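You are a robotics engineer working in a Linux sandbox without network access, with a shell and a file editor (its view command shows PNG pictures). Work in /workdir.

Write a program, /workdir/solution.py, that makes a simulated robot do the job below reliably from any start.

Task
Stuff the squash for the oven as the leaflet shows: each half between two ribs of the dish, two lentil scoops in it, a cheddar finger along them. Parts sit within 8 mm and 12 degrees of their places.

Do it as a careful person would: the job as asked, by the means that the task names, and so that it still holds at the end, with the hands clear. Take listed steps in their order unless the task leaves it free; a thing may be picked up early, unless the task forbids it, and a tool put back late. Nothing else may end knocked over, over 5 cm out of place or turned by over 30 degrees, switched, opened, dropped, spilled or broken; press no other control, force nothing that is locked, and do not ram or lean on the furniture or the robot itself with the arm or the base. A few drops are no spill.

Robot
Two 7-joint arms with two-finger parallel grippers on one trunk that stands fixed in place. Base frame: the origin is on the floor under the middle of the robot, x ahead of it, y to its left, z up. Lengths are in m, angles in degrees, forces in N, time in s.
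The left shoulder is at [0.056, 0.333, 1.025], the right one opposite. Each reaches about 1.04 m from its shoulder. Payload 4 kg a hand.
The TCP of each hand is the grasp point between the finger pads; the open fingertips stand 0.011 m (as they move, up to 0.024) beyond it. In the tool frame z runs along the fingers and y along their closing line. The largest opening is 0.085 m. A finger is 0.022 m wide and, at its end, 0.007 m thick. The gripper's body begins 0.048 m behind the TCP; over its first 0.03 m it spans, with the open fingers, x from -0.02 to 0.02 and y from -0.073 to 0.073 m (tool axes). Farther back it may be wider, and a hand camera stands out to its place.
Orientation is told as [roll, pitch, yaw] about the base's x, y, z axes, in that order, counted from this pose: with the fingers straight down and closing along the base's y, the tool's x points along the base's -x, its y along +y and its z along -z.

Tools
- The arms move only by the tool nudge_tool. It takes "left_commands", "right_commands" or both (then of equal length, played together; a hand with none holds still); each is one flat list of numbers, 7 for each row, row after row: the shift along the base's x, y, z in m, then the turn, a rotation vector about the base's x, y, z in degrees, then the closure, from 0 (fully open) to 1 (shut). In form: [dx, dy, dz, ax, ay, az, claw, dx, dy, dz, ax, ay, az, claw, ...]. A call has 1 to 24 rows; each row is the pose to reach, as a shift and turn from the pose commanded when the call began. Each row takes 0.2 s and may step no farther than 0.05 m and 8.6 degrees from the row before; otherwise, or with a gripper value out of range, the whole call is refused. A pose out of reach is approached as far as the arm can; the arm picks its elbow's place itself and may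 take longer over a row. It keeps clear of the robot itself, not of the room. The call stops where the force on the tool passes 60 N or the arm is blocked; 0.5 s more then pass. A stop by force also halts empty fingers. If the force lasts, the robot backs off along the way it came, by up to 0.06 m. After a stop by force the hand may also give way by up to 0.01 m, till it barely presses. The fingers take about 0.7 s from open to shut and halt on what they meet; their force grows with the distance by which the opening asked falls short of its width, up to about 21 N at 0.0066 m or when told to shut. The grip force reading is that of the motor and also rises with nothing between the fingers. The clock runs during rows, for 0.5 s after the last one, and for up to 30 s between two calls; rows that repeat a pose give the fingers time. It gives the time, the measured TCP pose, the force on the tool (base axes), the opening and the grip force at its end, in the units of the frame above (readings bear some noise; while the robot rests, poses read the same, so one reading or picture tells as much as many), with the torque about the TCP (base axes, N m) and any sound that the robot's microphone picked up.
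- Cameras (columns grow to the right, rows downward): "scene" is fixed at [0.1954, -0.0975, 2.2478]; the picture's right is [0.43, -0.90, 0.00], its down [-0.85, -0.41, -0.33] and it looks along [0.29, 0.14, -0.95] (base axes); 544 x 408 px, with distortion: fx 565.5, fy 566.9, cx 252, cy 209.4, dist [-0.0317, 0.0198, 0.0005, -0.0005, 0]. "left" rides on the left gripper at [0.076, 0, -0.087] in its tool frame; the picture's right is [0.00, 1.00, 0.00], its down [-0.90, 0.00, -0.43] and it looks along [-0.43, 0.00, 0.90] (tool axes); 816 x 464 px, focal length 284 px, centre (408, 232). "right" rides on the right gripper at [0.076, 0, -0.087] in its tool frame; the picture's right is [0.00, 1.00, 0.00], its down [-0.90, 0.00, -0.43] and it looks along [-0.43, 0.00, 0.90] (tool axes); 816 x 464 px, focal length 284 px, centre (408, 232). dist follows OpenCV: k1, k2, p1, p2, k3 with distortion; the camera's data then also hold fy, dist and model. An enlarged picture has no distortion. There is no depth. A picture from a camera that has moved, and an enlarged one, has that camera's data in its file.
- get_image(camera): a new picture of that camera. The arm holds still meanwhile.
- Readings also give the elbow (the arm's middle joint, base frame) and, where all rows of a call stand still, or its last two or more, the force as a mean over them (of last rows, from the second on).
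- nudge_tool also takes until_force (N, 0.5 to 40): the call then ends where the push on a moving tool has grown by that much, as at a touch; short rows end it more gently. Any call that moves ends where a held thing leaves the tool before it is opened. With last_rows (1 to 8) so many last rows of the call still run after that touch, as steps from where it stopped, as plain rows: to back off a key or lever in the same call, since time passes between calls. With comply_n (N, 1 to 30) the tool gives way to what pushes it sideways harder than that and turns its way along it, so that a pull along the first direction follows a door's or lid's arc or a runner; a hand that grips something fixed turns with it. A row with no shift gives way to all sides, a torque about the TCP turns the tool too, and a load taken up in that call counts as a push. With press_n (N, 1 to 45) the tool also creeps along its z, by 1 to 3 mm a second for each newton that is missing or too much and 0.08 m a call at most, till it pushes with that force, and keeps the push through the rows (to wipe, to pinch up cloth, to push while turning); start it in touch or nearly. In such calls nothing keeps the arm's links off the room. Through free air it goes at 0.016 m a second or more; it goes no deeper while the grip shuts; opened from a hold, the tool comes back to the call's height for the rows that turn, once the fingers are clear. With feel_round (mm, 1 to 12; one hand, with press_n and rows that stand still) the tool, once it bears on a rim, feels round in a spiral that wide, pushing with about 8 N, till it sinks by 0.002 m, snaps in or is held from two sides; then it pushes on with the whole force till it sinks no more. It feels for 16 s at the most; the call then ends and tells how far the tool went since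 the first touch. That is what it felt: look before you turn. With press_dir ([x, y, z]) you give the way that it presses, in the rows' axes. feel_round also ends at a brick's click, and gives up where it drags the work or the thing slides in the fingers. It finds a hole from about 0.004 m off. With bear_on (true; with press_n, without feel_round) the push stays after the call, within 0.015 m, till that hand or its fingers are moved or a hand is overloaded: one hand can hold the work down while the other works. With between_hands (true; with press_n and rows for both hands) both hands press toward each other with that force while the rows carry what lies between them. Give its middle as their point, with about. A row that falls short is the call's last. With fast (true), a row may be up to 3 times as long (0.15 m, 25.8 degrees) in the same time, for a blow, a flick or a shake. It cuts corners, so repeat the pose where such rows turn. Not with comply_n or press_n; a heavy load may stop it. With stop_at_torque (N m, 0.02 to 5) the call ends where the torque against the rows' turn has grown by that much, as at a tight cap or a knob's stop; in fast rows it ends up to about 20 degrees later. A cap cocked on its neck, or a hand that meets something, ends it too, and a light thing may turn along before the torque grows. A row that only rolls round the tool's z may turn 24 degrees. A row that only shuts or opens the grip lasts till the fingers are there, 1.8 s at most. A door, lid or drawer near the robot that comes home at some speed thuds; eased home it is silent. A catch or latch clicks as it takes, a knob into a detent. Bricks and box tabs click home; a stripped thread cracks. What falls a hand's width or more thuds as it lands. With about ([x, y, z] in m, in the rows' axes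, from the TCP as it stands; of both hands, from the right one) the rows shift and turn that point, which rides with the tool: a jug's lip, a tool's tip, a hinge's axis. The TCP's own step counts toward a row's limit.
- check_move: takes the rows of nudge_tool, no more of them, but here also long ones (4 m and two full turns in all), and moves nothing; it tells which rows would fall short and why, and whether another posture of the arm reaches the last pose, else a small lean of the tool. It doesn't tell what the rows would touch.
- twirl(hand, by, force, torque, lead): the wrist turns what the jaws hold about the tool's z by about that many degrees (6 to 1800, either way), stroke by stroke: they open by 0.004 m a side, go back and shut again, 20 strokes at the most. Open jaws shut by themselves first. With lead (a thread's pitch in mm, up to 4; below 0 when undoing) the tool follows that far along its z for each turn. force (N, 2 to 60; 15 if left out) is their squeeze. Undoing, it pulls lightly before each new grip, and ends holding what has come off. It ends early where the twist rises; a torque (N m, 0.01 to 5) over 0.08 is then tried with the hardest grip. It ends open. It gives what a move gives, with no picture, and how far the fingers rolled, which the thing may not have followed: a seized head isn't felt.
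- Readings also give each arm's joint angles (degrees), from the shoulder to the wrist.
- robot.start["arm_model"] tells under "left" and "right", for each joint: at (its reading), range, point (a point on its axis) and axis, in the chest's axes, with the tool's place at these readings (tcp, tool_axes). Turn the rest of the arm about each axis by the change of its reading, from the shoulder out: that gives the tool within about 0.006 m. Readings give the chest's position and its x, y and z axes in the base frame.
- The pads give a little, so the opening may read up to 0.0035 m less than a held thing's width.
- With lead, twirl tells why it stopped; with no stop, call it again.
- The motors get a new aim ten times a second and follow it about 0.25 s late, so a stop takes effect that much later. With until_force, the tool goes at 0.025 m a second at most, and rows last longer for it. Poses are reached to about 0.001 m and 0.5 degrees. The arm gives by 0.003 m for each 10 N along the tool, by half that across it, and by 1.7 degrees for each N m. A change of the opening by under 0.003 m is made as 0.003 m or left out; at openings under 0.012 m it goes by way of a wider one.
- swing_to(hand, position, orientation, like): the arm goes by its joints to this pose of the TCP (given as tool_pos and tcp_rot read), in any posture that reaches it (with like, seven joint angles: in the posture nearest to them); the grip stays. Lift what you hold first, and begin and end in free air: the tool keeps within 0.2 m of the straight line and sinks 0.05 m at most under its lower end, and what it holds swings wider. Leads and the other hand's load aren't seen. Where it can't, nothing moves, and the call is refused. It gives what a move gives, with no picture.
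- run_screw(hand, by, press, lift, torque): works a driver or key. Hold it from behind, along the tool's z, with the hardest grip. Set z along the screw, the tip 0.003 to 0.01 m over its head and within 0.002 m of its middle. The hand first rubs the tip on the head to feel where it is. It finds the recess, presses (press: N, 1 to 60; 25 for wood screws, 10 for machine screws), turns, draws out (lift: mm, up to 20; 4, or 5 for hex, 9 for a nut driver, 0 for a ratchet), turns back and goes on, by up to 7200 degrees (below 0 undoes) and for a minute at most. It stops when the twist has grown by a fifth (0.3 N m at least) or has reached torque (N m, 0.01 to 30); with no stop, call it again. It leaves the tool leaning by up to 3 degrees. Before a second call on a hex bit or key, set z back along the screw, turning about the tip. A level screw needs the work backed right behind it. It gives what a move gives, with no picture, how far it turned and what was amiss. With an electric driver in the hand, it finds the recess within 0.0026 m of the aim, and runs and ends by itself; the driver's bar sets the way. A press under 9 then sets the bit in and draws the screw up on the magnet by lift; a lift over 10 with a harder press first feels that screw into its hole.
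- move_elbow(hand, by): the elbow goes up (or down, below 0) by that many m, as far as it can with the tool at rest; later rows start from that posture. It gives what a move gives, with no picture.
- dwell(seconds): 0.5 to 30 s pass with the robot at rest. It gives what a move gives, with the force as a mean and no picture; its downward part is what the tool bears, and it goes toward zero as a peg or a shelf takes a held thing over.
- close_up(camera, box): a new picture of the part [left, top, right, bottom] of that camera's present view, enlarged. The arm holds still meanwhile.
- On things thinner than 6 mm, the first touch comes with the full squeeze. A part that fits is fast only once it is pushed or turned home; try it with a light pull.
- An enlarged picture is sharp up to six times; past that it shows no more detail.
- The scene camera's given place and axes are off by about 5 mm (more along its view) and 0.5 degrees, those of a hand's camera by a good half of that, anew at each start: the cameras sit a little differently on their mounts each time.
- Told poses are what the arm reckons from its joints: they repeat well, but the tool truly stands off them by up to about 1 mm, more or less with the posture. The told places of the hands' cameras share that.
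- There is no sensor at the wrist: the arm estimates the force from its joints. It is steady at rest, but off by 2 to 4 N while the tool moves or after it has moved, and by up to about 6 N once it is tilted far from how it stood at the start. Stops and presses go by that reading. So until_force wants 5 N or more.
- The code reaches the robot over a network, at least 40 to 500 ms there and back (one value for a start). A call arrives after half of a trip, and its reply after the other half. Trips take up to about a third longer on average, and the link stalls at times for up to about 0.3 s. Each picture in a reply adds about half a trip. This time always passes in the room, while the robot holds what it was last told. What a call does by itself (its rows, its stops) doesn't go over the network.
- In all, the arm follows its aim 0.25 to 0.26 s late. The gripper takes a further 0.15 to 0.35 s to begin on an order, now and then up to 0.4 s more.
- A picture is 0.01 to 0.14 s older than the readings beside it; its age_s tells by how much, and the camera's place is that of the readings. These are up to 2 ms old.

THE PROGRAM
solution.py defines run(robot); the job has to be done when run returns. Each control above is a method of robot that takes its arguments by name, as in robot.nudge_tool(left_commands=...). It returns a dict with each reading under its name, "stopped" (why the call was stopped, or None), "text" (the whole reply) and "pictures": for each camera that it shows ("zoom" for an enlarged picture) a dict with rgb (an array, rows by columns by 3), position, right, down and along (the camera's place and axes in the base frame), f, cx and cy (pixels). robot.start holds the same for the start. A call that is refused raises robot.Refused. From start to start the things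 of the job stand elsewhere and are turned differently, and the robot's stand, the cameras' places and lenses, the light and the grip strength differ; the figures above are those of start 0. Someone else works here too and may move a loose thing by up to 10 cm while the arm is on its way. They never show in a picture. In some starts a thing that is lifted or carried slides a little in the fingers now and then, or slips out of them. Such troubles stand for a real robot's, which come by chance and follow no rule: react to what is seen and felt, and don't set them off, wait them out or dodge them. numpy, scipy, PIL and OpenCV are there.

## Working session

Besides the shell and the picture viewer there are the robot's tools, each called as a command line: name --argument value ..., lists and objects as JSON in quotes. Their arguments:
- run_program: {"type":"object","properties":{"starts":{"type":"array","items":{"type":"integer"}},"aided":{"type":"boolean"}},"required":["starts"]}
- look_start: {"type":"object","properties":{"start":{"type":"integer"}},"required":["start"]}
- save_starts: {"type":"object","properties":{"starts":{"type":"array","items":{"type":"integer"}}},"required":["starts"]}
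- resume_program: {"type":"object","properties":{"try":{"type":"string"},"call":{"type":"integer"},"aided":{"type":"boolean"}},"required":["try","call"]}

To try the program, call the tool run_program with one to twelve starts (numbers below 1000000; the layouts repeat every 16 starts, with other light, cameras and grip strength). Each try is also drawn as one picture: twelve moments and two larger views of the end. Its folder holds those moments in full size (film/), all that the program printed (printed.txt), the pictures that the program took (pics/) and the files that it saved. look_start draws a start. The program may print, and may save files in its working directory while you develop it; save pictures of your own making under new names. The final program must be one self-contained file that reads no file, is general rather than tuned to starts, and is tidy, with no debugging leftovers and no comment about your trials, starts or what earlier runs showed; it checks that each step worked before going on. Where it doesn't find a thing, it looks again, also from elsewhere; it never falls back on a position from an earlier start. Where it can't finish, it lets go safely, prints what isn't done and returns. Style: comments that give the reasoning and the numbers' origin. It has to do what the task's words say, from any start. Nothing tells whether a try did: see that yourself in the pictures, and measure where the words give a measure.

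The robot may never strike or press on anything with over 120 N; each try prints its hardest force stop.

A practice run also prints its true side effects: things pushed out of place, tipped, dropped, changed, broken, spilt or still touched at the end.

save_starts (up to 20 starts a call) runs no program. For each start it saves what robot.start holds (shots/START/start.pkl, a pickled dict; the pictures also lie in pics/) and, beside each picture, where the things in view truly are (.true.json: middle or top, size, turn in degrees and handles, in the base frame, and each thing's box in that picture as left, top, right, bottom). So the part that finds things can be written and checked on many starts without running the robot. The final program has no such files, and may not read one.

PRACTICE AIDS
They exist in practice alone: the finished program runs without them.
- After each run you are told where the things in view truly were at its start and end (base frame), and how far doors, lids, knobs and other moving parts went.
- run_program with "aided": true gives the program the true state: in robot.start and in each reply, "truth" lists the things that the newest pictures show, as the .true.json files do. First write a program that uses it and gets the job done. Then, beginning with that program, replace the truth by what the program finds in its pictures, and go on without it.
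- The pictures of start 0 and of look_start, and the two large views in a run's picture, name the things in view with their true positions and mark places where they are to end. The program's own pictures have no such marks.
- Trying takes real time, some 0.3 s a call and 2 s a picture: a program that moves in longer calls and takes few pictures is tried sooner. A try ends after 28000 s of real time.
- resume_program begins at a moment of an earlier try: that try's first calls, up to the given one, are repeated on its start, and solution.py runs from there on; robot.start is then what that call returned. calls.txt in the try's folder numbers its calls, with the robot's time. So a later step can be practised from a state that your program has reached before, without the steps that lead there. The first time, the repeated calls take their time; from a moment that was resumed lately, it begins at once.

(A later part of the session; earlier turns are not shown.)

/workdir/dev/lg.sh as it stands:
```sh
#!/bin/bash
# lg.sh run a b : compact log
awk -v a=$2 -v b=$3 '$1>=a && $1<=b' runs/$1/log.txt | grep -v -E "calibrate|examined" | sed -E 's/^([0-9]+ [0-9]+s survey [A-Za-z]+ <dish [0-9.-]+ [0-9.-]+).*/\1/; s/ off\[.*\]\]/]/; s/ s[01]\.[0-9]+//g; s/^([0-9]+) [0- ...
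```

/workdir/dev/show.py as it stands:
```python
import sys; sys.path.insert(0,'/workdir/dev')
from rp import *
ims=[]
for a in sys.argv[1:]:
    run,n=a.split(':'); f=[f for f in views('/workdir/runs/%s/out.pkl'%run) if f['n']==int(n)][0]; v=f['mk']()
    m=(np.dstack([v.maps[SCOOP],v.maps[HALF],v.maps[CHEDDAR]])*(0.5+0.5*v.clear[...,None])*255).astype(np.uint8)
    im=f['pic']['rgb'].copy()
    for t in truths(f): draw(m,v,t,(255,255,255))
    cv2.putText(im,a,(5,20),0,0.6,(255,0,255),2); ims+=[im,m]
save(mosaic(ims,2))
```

```bash
cd /workdir && dev/lg.sh 030_start1080 78 112 170 | head -12; dev/lg.sh 030_start1080 236 320 170; python dev/show.py 030_start1080:242 030_start1080:250 030_start1080:268; ls /tmp/a.png
```

```text
79 inspect <scoop 622.6 -146.0 773.8 y0.3 t0 m1.00 err 0.6 -1.0 0.8>
79 plan [right h0 l30>30 w30.7 o45 direct]
83 grip 0.0307 0.028 0.0304 6.4
106 survey False <dish 644.3 48.9
110 inspect <scoop 697.9 -146.0 773.9 y0.2 t0 m1.00 err 0.9 -1.0 0.9>
110 plan [right h0 l30>30 w30.7 o45 direct]
238 done
248 inspect <finge 537.0 359.6 765.3 y-33.6 t0 m0.64 err -0.0 0.6 0.3 0.4>
248 plan [left h-34 l10>10 w28.3 o42 direct]
264 survey False <dish 643.8 51.3
268 inspect None
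281 survey False <dish 643.8 51.1
291 inspect <finge 562.8 296.3 765.1 y-31.4 t0 m0.61 err -0.2 0.3 0.1 0.6>
291 plan [left h-31 l10>10 w28.3 o42 direct]
295 grip 0.0283 0.0256 0.0282 6.9
305 done
318 survey False <dish 643.8 51.0
/tmp/a.png
```

View /tmp/a.png

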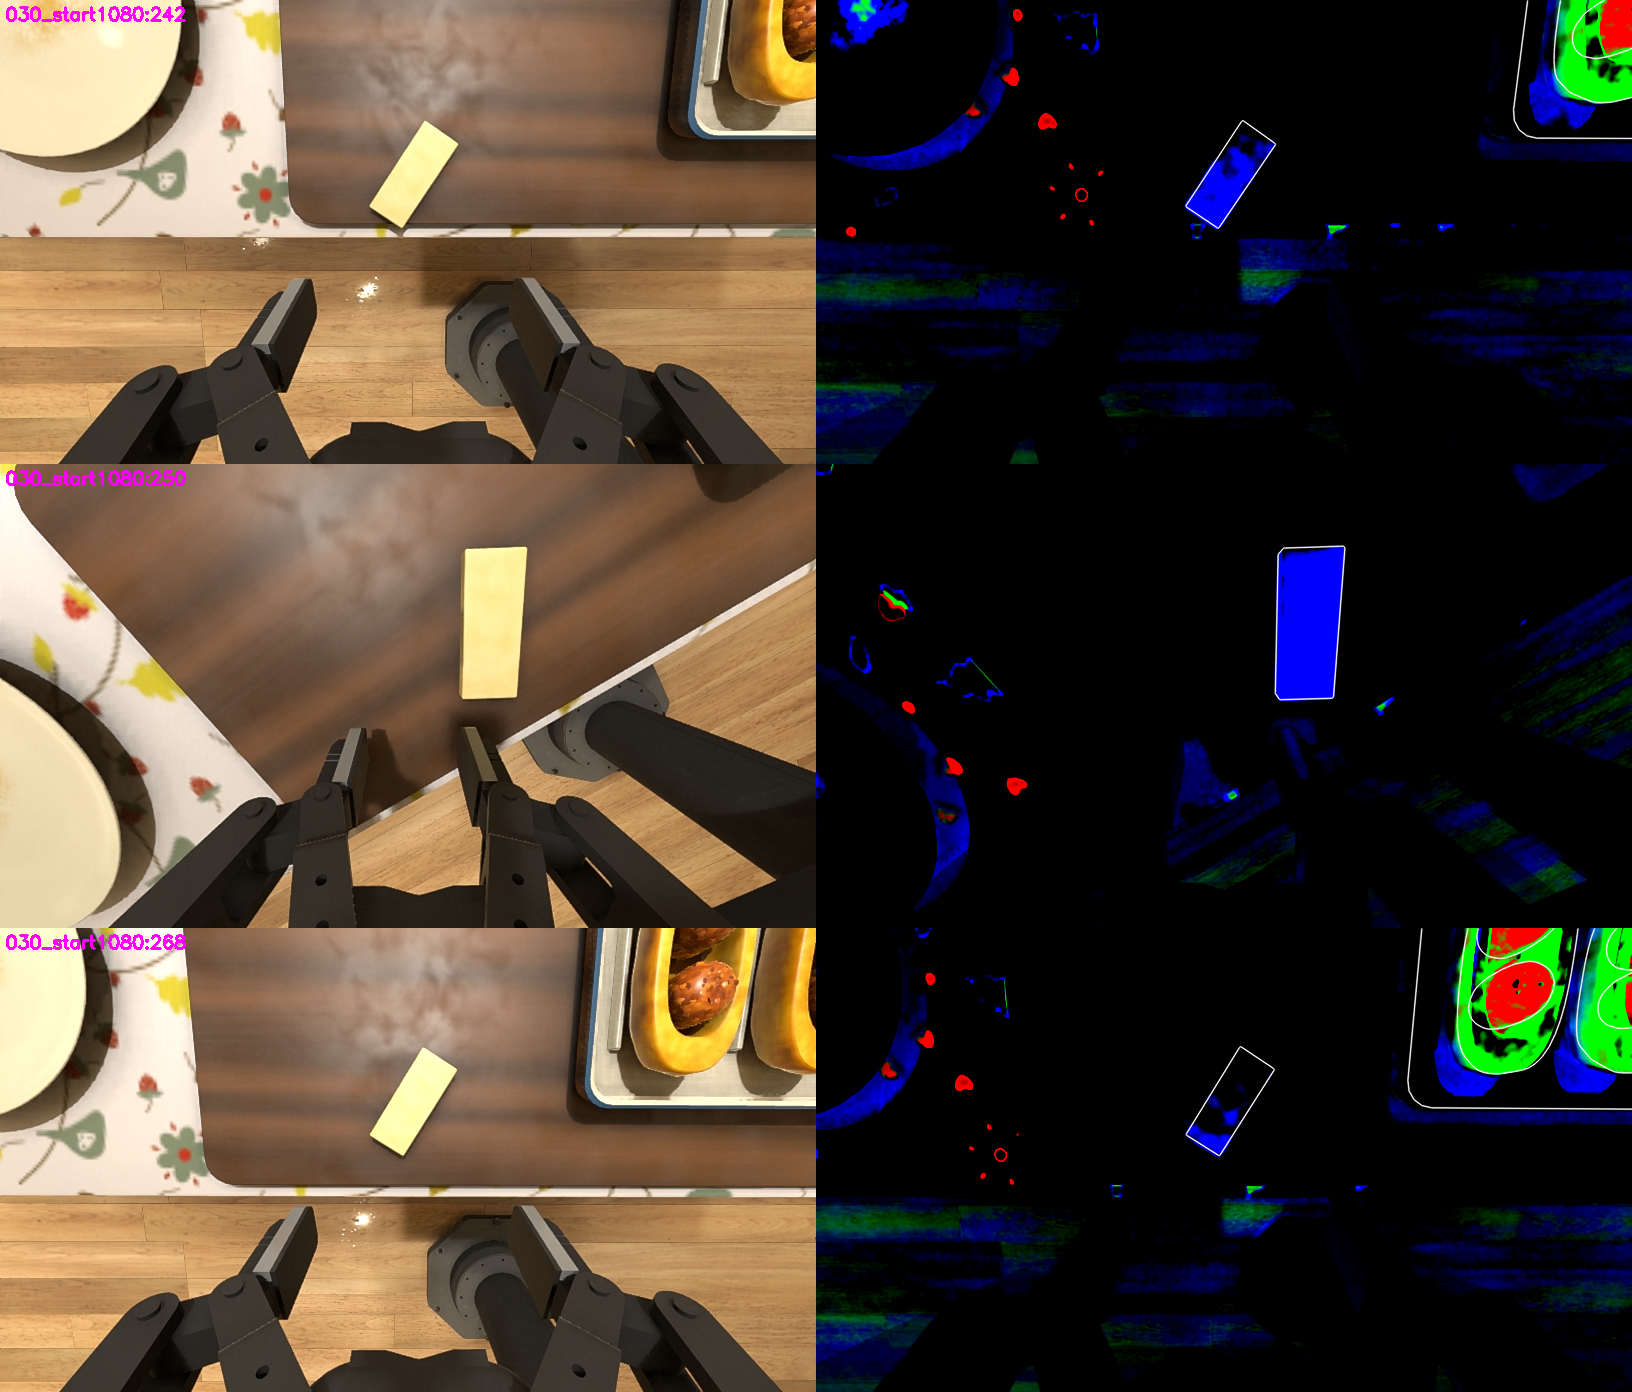

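```bash
cd /workdir && sed -n 1,520p dev/main.py
```

```text
"""Stuff three squash halves in the leaflet's order: the halves go between the ribs of the
dish, then two lentil scoops into each, then a cheddar finger along each pair.

Everything is found with the hand cameras. A colour map per kind of thing gives rough places,
and the outline of a small 3-D model is then drawn onto the picture's edges. Each part is looked
at before it is gripped, while it is held over its place, and after it is let go. Whenever a
look disagrees with the plan, the whole board is surveyed anew and the work goes on from what
is really there. A part that lies askew is first laid on the free board, right way up.

Lengths are in m and angles in degrees, in the base frame unless told otherwise.
"""
from dataclasses import dataclass, replace
from functools import lru_cache, partial
from itertools import combinations, product

import cv2
import numpy as np
from scipy.spatial.transform import Rotation as Rot

UP = np.array([0.0, 0.0, 1.0])


def turn(degrees, axis='z'):
    return Rot.from_euler(axis, degrees, degrees=True)


def fold(degrees):
    """The angle within +-90: every thing here looks the same after half a turn."""
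    return (degrees + 90) % 180 - 90


def ramp(value, low, high):
    """A soft threshold that goes from 0 at low to 1 at high."""
    return np.clip((value - low) / (high - low), 0, 1)


# ------------------------------------------------------------------------------- the things

def oval(a, b, z, power=2.0):
    """A level ring with half axes a and b; a power over 2 makes its ends blunter."""
    t = np.linspace(0, 2 * np.pi, 48, endpoint=False)
    r = (abs(np.cos(t)) ** power + abs(np.sin(t)) ** power) ** (-1 / power)
    return np.c_[a * r * np.cos(t), b * r * np.sin(t), np.full(len(t), z)]


def oblong(a, b, z, corner):
    """A level ring with half sides a and b and rounded corners."""
    t = np.radians([90 * quarter + d for quarter in range(4) for d in (1, 23, 45, 67, 89)])
    c, s = np.cos(t), np.sin(t)
    return np.c_[np.sign(c) * (a - corner) + corner * c, np.sign(s) * (b - corner) + corner * s,
                 np.full(len(t), z)]


@dataclass(eq=False)
class Kind:
    """A kind of thing. Heights count from its underside."""
    name: str
    bodies: list            # convex bodies, each a list of rings with the widest one first
    height: float = 0.0
    footprint: tuple = ()   # half length, half width, corner radius
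    hollow: tuple = ()      # the same for the room inside it, and the height of its floor
    count: int = 0          # how many the leaflet calls for
    seat: float = 0.0       # its underside above the board, once it is in its place
    width: float = 0.0      # between the pads
    waist: float = 0.0      # the height at which the pads bear on it
    low: float = 0.0        # the height down to which the fingers reach
    leans: tuple = ()       # leans of the fingers from the vertical, the best first
    rolls: tuple = ()       # how it may lie after a fall: turns about its x

    def __post_init__(self):
        self.ring = self.bodies[0][0] - self.height / 2 * UP
        self.clouds = [np.concatenate(rings) - self.height / 2 * UP for rings in self.bodies]


# The sizes are measured in the hand cameras' pictures, the widths with the gripper. In its
# place each thing has its x pointing away from the robot.
DISH = Kind('dish', [[oblong(0.0845, 0.1355, 0.026, 0.017)]], 0.026,
            footprint=(0.085, 0.137, 0.018), hollow=(0.077, 0.129, 0.010, 0.005))
# A half is gripped at its rim, with the fingers ending above the 6 mm ribs. A lean of 30 makes
# the hand's camera look straight down and keeps the wrist within reach at the far slot.
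HALF = Kind('squash half',
            [[oval(a, b, z, 2.7) for a, b, z in ((0.0615, 0.027, 0.031), (0.0615, 0.0272, 0.022),
                                                 (0.053, 0.019, 0.010), (0.042, 0.011, 0))]], 0.031,
            footprint=(0.0625, 0.028, 0.026), hollow=(0.038, 0.018, 0.017, 0.014), count=3, seat=0.005,
            width=0.056, waist=0.0255, low=0.012, leans=(30, 38, 20), rolls=(0, 25, -25, 55, -55))
# A scoop is a dome on a flat base.
SCOOP = Kind('lentil scoop',
             [[oval(r, r, z) for r, z in ((0.0162, 0.013), (0.0132, 0), (0.0152, 0.003), (0.016, 0.007),
                                          (0.0157, 0.018), (0.0144, 0.022), (0.0115, 0.0253), (0.008, 0.027))]],
             0.027, footprint=(0.016, 0.016, 0.016), count=6, seat=0.017,
             width=0.0307, waist=0.0135, low=0.004, leans=(30, 38, 20), rolls=(45, 90, 135))
# The cheddar is so flat that only steep fingers get a good part of their pads onto it.
CHEDDAR = Kind('cheddar finger', [[oblong(0.0348, 0.0138, z, 0.001) for z in (0.010, 0)]], 0.010,
               footprint=(0.035, 0.014, 0.001), count=3, seat=0.044,
               width=0.0283, waist=0.005, low=0.0012, leans=(10, 18, 26, 34), rolls=(0, 45, -45, 90))
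# The two pads of the open gripper in the tool frame, by which a hand's camera is calibrated.
PADS = Kind('pads', [[oblong(0.011, 0.0188, side * y, 0.003)[:, [0, 2, 1]] + [0, 0, 0.011 - 0.0188]
                      for y in (0.0425, 0.0445)] for side in (1, -1)])

PARTS = (HALF, SCOOP, CHEDDAR)    # in the leaflet's order
SLOTS = (-0.0825, 0.0, 0.0825)    # the middles between the pairs of ribs, along the dish
SCOOP_SPOTS = (-0.018, 0.017)     # along a half: side by side in its hollow, 3 mm apart
ASKEW = 9                         # a tilt or turn from here on is put right; the task allows 12


@dataclass(eq=False)
class Thing:
    """A thing, or a place for one. pos is its middle."""
    kind: Kind
    pos: np.ndarray
    rot: Rot
    seen: float = 0.0       # the share of its outline that was in view
    match: float = 0.0      # the share of that which lay on an edge of the right colour
    snug: float = 0.0       # a finer measure of the same, to choose between two poses
    slant: float = np.inf   # of the steepest view of it (see View.slant)

    @property
    def yaw(self):
        x = self.rot.apply([1, 0, 0])
        return fold(np.degrees(np.arctan2(x[1], x[0])))

    @property
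    def tilt(self):
        return np.degrees(np.arccos(np.clip(self.rot.apply(UP)[2], -1, 1)))

    @property
    def points(self):
        return self.at(self.kind.clouds[0])

    @property
    def top(self):
        return self.points[:, 2].max()

    @property
    def bottom(self):
        return self.pos[2] - self.kind.height / 2 if self.kind is DISH else self.points[:, 2].min()

    def at(self, points):
        return self.pos + self.rot.apply(points)

    def local(self, points):
        return turn(-self.yaw).apply(points - self.pos)

    def off(self, other):
        return np.linalg.norm((self.pos - other.pos)[:2])

    def outside(self, points, shape=None):
        """How far the points lie outside its footprint, seen from above."""
        a, b, corner = shape or self.kind.footprint
        q = abs(self.local(points)[..., :2]) - [a - corner, b - corner]
        return np.linalg.norm(np.maximum(q, 0), axis=-1) + np.minimum(q.max(-1), 0) - corner

    def surface(self, points, margin):
        """The height of its surface under each point, were it wider by margin all round."""
        height = np.where(self.outside(points) < margin, self.top, 0)
        if self.kind.hollow and self.tilt < ASKEW:
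            *shape, floor = self.kind.hollow
            height[self.outside(points, shape) < -margin] = self.bottom + floor
        return height


# ------------------------------------------------------------------------------ the gripper

FULL_OPENING = 0.085
CAMERA = np.array([0.076, 0, -0.087])                # its told place in the tool frame
DOWN = Rot.from_matrix(np.diag([-1.0, 1.0, -1.0]))   # the tool's axes at roll = pitch = yaw = 0


def attitude(heading, lean):
    """The fingers point down and, by lean, toward the heading; the camera is on that side."""
    return turn(heading + 180) * turn(lean, 'y') * DOWN


def finger_tip(gap):
    """How far the tips stand beyond the TCP: they swing on links, from the told 0.011 to 0.024."""
    return 0.011 + np.sqrt(0.0575 ** 2 - (0.037 - (FULL_OPENING - gap) / 2) ** 2) - 0.044


def grip_point(waist, level, heading, lean, gap):
    """The TCP that puts the lowest corner of the leaning pads at this level, and the waist
    of a thing in the middle of the wedge that opens above that corner."""
    side = -1 if lean < 0 else 1
    corner = attitude(heading, lean).apply([-0.011 * side, 0, finger_tip(gap)])
    ahead = min((max(waist[2] - level, 0) + 0.005) / np.tan(np.radians(45 + abs(lean))), 0.01)
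    return np.r_[waist[:2], level] - turn(heading).apply([side * ahead, 0, 0]) - corner


def gripper_blocks(gap):
    """Convex blocks round the pads, links and palm, from the told sizes and the camera's view."""
    g, t = gap / 2, finger_tip(gap)
    pad = [(0.011, g, t), (0.011, g + 0.007, t), (0.011, g, t - 0.038), (0.011, g + 0.013, t - 0.038),
           (0.008, g + 0.011, t - 0.008)]
    link = [(0.019, g + 0.001, t - 0.046), (0.012, g + 0.02, t - 0.036), (0.018, g + 0.04, t - 0.066),
            (0.02, 0.07, -0.085), (0.02, 0.008, -0.085)]
    palm = [(0.022, 0, -0.054), (0.022, 0.035, -0.054), (0.038, 0, -0.08), (0.038, 0.045, -0.08)]
    return [np.array([(sx * x, sy * y, z) for x, y, z in block for sx in (1, -1)])
            for block in (pad, link, palm) for sy in (1, -1)]


@lru_cache
def gripper_points(*gaps):
    """Points on the fingers at these openings, and round the camera, to check clearances with."""
    fingers = [a + share * (b - a) for gap in gaps for block in gripper_blocks(gap)[:4]
               for a, b in combinations(block, 2) for share in (0, 0.25, 0.5, 0.75, 1)]
    return np.unique(np.round(fingers + [CAMERA + [0.02, y, 0] for y in (-0.03, 0.03)], 5), axis=0)


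# ----------------------------------------------------------------------------------- seeing

def white_of(rgb):
    """The colour of the white tablecloth: of the bright, greyish pixels it is the bluest."""
    px = cv2.GaussianBlur(rgb.astype(np.float32), (0, 0), 1.5).reshape(-1, 3)
    high, low = px.max(1), px.min(1)
    px = px[(high < 245) & (high > 100) & (low > 0.7 * high)]
    if len(px) < 500:
        return np.full(3, 190.0)
    blue = px[:, 2] / px[:, 1]
    cloth = px[(blue >= np.percentile(blue, 70)) & (px[:, 1] >= np.percentile(px[:, 1], 30))]
    return np.median(cloth / cloth[:, 1:2], 0) * np.percentile(px[:, 1], 75)


class View:
    """A picture with its camera, and for each kind a map of how well the colour suits it."""

    def __init__(self, picture, origin, white, blocks=()):
        self.origin = origin
        self.axes = np.array([picture['right'], picture['down'], picture['along']], float)
        self.f = picture['f']
        self.centre = np.array([picture['cx'], picture['cy']]) - 0.5
        self.rgb = cv2.GaussianBlur(picture['rgb'].astype(np.float32), (0, 0), 0.9) / np.float32(white)
        # With the cloth as white, the parts differ in hue (0 red, 1 yellow) and in richness:
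        # lentils are red-brown and richer than the walnut, squash is rich yellow, cheddar pale
        # yellow, and the dish is a slightly green grey. The limits lie between their colours.
        r, g, b = np.moveaxis(self.rgb, -1, 0)
        chroma = r - b
        hue = (g - b + 0.03) / np.maximum(chroma, 0.02)
        rich = chroma + chroma / np.maximum(r, 0.02)
        coloured, yellow = ramp(chroma, 0.10, 0.20), ramp(hue, 0.52, 0.60)
        pale = ramp(rich, 0.42, 0.52) * ramp(rich, 1.15, 0.95)
        cheese = ramp(chroma, 0.09, 0.16) * ramp(hue + 0.3 * rich, 0.89, 0.99) * pale
        greenish = ramp(1 - (r + b) / (2 * g + 0.001), -0.025, 0.02)
        self.maps = {
            HALF: coloured * yellow * ramp(hue, 0.95, 0.87) * ramp(rich, 0.85, 1.1),
            SCOOP: coloured * (1 - yellow) * ramp(hue, 0.22, 0.30) * ramp(rich - 3 * hue, -0.8, -0.55),
            # The blurred edge of a half is pale yellow too, but thin.
            CHEDDAR: cv2.morphologyEx(cheese, cv2.MORPH_OPEN, np.ones((3, 3), np.uint8)),
            DISH: greenish * ramp(g, 0.3, 0.45) * ramp(chroma, 0.3, 0.2),
            PADS: ramp(chroma, 0.2, 0.12) * ramp(g, 0.42, 0.28),
        }
        self.clear = np.ones(r.shape, np.float32)   # 0 where the gripper hides the room
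        for block in blocks:
            cv2.fillConvexPoly(self.clear, cv2.convexHull(self.project(block).astype(np.int32)), 0)

    def slant(self, thing):
        """The tangent of the ray's angle from the vertical: the sideways error per error in height."""
        ray = thing.pos - self.origin
        return np.linalg.norm(ray[:2]) / max(-ray[2], 0.001)

    def depth(self, points):
        return np.maximum((points - self.origin) @ self.axes[2], 0.005)

    def project(self, points):
        return self.centre + self.f * ((points - self.origin) @ self.axes[:2].T) / self.depth(points)[..., None]

    def plan(self, image, middle, extent, cell):
        """The image redrawn as a ground plan at the height of middle, with the x and y of its cells."""
        xs, ys = (m + np.arange(-e, e, cell) for m, e in zip(middle, extent))
        grid = np.stack(np.meshgrid(xs, ys, [middle[2]], indexing='ij'), -1)[:, :, 0]
        return sample(image, self.project(grid)), xs, ys

    def smooth(self, scoop):
        """Whether a scoop shows its base. Glinting lentils make the blue of its dome vary by 0.2
        or so at their own scale (1 to 3 mm), the bare base by a third of that."""
        patch = self.plan(self.rgb[..., 2], scoop.pos + 0.012 * UP, (0.012, 0.012), 0.0005)[0]
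        grain = abs(patch - cv2.GaussianBlur(patch, (0, 0), 2.5))[6:-6, 6:-6]
        return np.percentile(grain, 80) < 0.115 * patch.mean()


def sample(image, uv):
    uv = uv.astype(np.float32)
    return cv2.remap(image, uv[..., 0], uv[..., 1], cv2.INTER_LINEAR)


def outline(view, points, count=90):
    """Evenly spread spots on a convex body's outline, with their outward normals in the picture."""
    uv = view.project(points)
    loop = cv2.convexHull(uv.astype(np.float32), returnPoints=False).ravel()
    loop = np.r_[loop, loop[0]]
    steps = np.diff(uv[loop], axis=0)
    lengths = np.linalg.norm(steps, axis=1) + 1e-9
    way = np.r_[0, np.cumsum(lengths)]
    marks = (np.arange(count) + 0.5) * way[-1] / count
    side = np.searchsorted(way, marks) - 1
    share = ((marks - way[side]) / lengths[side])[:, None]
    spots = points[loop[side]] * (1 - share) + points[loop[side + 1]] * share
    return spots, steps[side][:, ::-1] * [1, -1] / lengths[side, None]


def edges(view, kind, points, reach):
    """Seek the true edge across the outline, within reach: where the kind's colour ends and the
    picture changes most sharply. Gives for each spot its place, the direction that moves it
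    outward, how far out the edge lies, how sure that is, whether it is in view, and a pixel's size.
    """
    spots, normals = outline(view, points)
    pixel = view.depth(spots) / view.f
    span = np.clip(reach / pixel.mean(), 2, 40)
    offsets = np.arange(-int(2 * span) - 6, int(2 * span) + 7) * 0.5   # half pixels, 3 px to spare
    middle = len(offsets) // 2
    uv = view.project(spots)[:, None] + offsets[:, None] * normals[:, None]
    own, rgb, clear = sample(view.maps[kind], uv), sample(view.rgb, uv), sample(view.clear, uv)
    step = (own[:, :-12] + own[:, 2:-10] - own[:, 10:-2] - own[:, 12:]) / 2 * clear[:, :-12] * clear[:, 12:]
    sharp = np.linalg.norm(rgb[:, 5:-7] - rgb[:, 7:-5], axis=2)
    offsets = offsets[6:-6]
    score = np.maximum(step, 0) * sharp * np.exp(-0.5 * (offsets / span) ** 2)
    best = score.argmax(1)
    near = (abs(offsets - offsets[best, None]) < 1.1) * score ** 2
    miss = (near @ offsets) / (near.sum(1) + 1e-12) * pixel
    weight = ramp(step[np.arange(len(best)), best], 0.15, 0.6)
    ray = (uv[:, middle] - view.centre) / view.f
    push = np.c_[normals, -(normals * ray).sum(1)] @ view.axes
    return spots, push, miss, weight, clear[:, middle - 6:middle + 7].min(1) > 0.5, pixel


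def fit(start, views, height=0.0003, tilt=0.1, spin=30, reach=0.008):
    """Move a thing until its outline lies on the edges in these views, by robust least squares.
    height, tilt and spin tell how far it may well be from the start; by default it lies level.
    """
    thing = replace(start)
    stiffness = 1 / np.r_[0.03, 0.03, height, np.radians([tilt, tilt, spin])] ** 2
    for reach in np.geomspace(reach, 0.002, 6):
        found = [edges(view, thing.kind, thing.at(cloud), reach) for view in views for cloud in thing.kind.clouds]
        spots, push, miss, weight, visible, pixel = (np.concatenate(part) for part in zip(*found))
        rows = np.c_[push, np.cross(spots - thing.pos, push)]
        moved = np.r_[thing.pos - start.pos, (thing.rot * start.rot.inv()).as_rotvec()]
        change = np.zeros(6)
        for _ in range(3):
            w = weight / (1 + ((miss - rows @ change) / (0.35 * reach)) ** 2) / (2 * pixel) ** 2
            change = np.linalg.solve((rows.T * w) @ rows + np.diag(stiffness), (rows.T * w) @ miss - stiffness * moved)
        thing.pos, thing.rot = thing.pos + change[:3], Rot.from_rotvec(change[3:]) * thing.rot
    miss, weight = abs(miss - rows @ change), weight * visible / max(visible.sum(), 1)
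    thing.seen = visible.mean()
    thing.match = weight @ (miss < 0.001 + 0.7 * pixel)   # the models are good to about 1 mm
    thing.snug = weight @ np.exp(-0.5 * (miss / 0.0008) ** 2)
    thing.slant = min(view.slant(thing) for view in views)
    return thing


def fit_freely(start, views):
    """The fit for a thing that may lie at any height and tilt."""
    return fit(fit(start, views, height=0.02, tilt=20, reach=0.015), views, height=0.02, tilt=20)


def candidates(view, kind, middle, extent, yaws, cell=0.002):
    """Rough places for a level thing at the height of middle: where a ground plan has the kind's
    colour in a band just inside its widest ring, but not in a band just outside."""
    plan, xs, ys = view.plan(view.maps[kind] * view.clear, middle + kind.ring[0, 2] * UP, extent, cell)
    radius = int(np.linalg.norm(kind.ring[:, :2], axis=1).max() / cell) + 6
    disc = cv2.getStructuringElement(cv2.MORPH_ELLIPSE, (9, 9))
    scores = []
    for yaw in yaws:
        body = np.zeros((2 * radius + 1,) * 2, np.uint8)
        corners = turn(yaw).apply(kind.ring)[:, 1::-1] / cell + radius
        cv2.fillConvexPoly(body, np.round(corners * 16).astype(np.int32), 1, shift=4)
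        inner, outer = body - cv2.erode(body, disc), cv2.dilate(body, disc) - body
        template = np.float32(inner / inner.sum() - outer / outer.sum())
        scores.append(cv2.filter2D(plan, -1, template, borderType=cv2.BORDER_CONSTANT))
    best, which = np.max(scores, 0), np.argmax(scores, 0)
    found = []
    while best.max() > 0.35 and len(found) < 12:   # a third of the band lets half-hidden things pass
        i, j = np.unravel_index(best.argmax(), best.shape)
        found.append(Thing(kind, np.array([xs[i], ys[j], middle[2]]), turn(yaws[which[i, j]])))
        cv2.circle(best, (int(j), int(i)), int(1.5 * min(kind.footprint[:2]) / cell), 0, -1)
    return found


def distinct(things):
    """The things without those that repeat an earlier one."""
    kept = []
    for thing in things:
        if not any(other.kind is thing.kind and other.outside(thing.pos) < 0.004 for other in kept):
            kept.append(thing)
    return kept


class Scene:
    """What is known of the board and the things on it."""

    def __init__(self):
        self.level, self.levels = 0.76, []   # the board's top: a table's usual height until it is measured
        self.dish = None
        self.area = None                     # the dish as first seen: it marks the middle of the board
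        self.things = []

    def locate_dish(self, view):
        found = [fit(self.dish, [view], height=0.01)] if self.dish else []
        if not found or found[0].match < 0.75:
            # Sought over all of the table that the arms reach.
            middle = np.array([0.66, view.origin[1], self.level + DISH.height / 2])
            guesses = candidates(view, DISH, middle, [0.26, 0.5], np.arange(-90, 90, 4))
            found += [fit(guess, [view], height=0.01, reach=0.012) for guess in guesses[:3]]
        found = [dish for dish in found
                 if dish.match > 0.55 and dish.seen > 0.3 and abs(dish.bottom - self.level) < 0.03]
        if not found:
            return False
        dish = max(found, key=lambda dish: dish.match * dish.seen)
        if self.dish is None:
            self.area, self.level = dish, dish.bottom
        dish.pos[2] = self.level + DISH.height / 2
        if self.dish and (dish.off(self.dish) > 0.005 or abs(fold(dish.yaw - self.dish.yaw)) > 3):
            swing = turn(fold(dish.yaw - self.dish.yaw))   # it was moved, and all that is in it too
            for thing in filter(self.in_dish, self.things):
                thing.pos, thing.rot = dish.pos + swing.apply(thing.pos - self.dish.pos), swing * thing.rot
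        self.dish = dish
        return True

    def in_dish(self, thing):
        return self.dish.outside(thing.pos) < 0

    def of(self, kind):
        return [thing for thing in self.things if thing.kind is kind]

    def covered(self, thing):
        return thing.kind is SCOOP and any(
            cheddar.outside(thing.pos) < 0.008 and cheddar.top > thing.top for cheddar in self.of(CHEDDAR))

    def resting(self, kind, spot, yaw, inside):
        """A thing that lies level at this spot, on the board or on its seat in the dish."""
        return Thing(kind, np.r_[spot[:2], self.level + inside * kind.seat + kind.height / 2], turn(yaw))

    def fit_level(self, guess, views):
        return fit(self.resting(guess.kind, guess.pos, guess.yaw, self.in_dish(guess)), views)

    def possible(self, thing):
        """Nothing floats: it touches the board or, by the dish, lies at most on a stuffed half.
        A fitted height may be 0.015 off."""
        return -0.015 < thing.bottom - self.level < 0.015 + 0.054 * (self.dish.outside(thing.pos) < 0.02)

    def refine(self, guess, view):
        """The pose from one view. A free fit suits anything a little better, so it pays 0.2."""
        level = self.fit_level(guess, [view])
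        if level.match > (0.55 if guess.kind is SCOOP else 0.8):   # shadow hides a scoop's edge in a half
            return level
        free = fit_freely(guess, [view])
        free.match -= 0.2
        return free if free.match > level.match and self.possible(free) else level

    def examine(self, guess, views):
        """The pose from several views, tried from each way that the thing may have fallen."""
        kind = guess.kind
        views = sorted(views, key=lambda view: view.slant(guess))[:4]
        views = views[:1] + [view for view in views[1:] if view.slant(guess) < 0.8]
        best = self.fit_level(guess, views)
        if best.match < 0.92:
            yaws = range(0, 360, 45) if kind is SCOOP else [guess.yaw]
            starts = [replace(guess, rot=turn(yaw) * turn(roll, 'x')) for yaw in yaws for roll in kind.rolls]
            free = max((fit_freely(start, views) for start in starts), key=lambda thing: thing.snug)
            if free.snug > 1.2 * best.snug and self.possible(free):   # freedom alone gains up to a tenth
                best = free
        # A scoop that stands on an end has much the same outline either way up.
        if kind is SCOOP and abs(best.tilt - 90) > 55 and (best.tilt > 90) != views[0].smooth(best):
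            best.rot = best.rot * turn(180, 'x')
        return best

    def guesses(self, kind, view):
        """Candidates on the 0.24 x 0.8 board and 0.1 round it, and in the dish."""
        yaws = [0] if kind is SCOOP else np.arange(-90, 90, 10)
        for inside, spot, extent in ((False, self.area.pos - [0.025, 0, 0], [0.195, 0.52]),
                                     (True, self.dish.pos, [0.18, 0.18])):
            for guess in candidates(view, kind, self.resting(kind, spot, 0, inside).pos, extent, yaws):
                if self.in_dish(guess) == inside and view.slant(guess) < 1:
                    yield guess

    def update(self, view):
        """Take in a view. It overrules what is known of a thing only where it shows it about as steeply."""
        found = [self.refine(guess, view) for kind in PARTS for guess in self.guesses(kind, view)]
        # Out of the dish, nothing hides an outline, and the cloth and the leaflet bear look-alikes.
        found = [thing for thing in found if thing.seen > 0.45 and thing.match > (0.55 if self.in_dish(thing) else 0.7)]
        kept = []
        for thing in self.things:
            if self.covered(thing) or view.slant(thing) > np.clip(thing.slant, 0.35, 0.6):
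                kept.append(thing)
                continue
            again = self.refine(thing, view)
            if again.seen < 0.45:
                kept.append(thing)
            elif again.match > 0.4:
                found.append(again)
        self.things = distinct(kept + sorted(found, key=lambda thing: -thing.match))

    def search(self, kind, views):
        """Try harder for a missing part: it may lie on its edge or lean on something."""
        for view in views:
            for guess in self.guesses(kind, view):
                if len(self.of(kind)) < kind.count and all(t.outside(guess.pos) > 0.004 for t in self.of(kind)):
                    thing = self.examine(guess, views)
                    if thing.match > 0.55 and thing.seen > 0.45:
                        self.things = distinct(self.things + [thing])

    def places(self, kind):
        """Where this kind belongs. The filling goes by the halves as they really lie."""
        seats = [self.resting(HALF, self.dish.at([0, y, 0]), self.dish.yaw, True) for y in SLOTS]
        if kind is HALF:
            return seats
        halves = [self.occupant(seat) or seat for seat in seats]
        return [self.resting(kind, half.at([x, 0, 0]), half.yaw, True)
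                for half in halves for x in (SCOOP_SPOTS if kind is SCOOP else (0,))]

    def occupant(self, place):
        """The part that sits well in this place: the task's 8 mm less the error of a look. A scoop
        passed this check before it was covered; a later look's error must not undo that."""
        for thing in self.of(place.kind):
            aligned = thing.kind is SCOOP or abs(fold(thing.yaw - place.yaw)) < ASKEW
            limit = 0.006 if thing.kind is not SCOOP else 0.010 if self.covered(thing) else 0.007
            if aligned and thing.tilt < ASKEW and thing.off(place) < limit:
                return thing
        return None

    def open_places(self, kind):
        return [place for place in self.places(kind) if self.occupant(place) is None]
```

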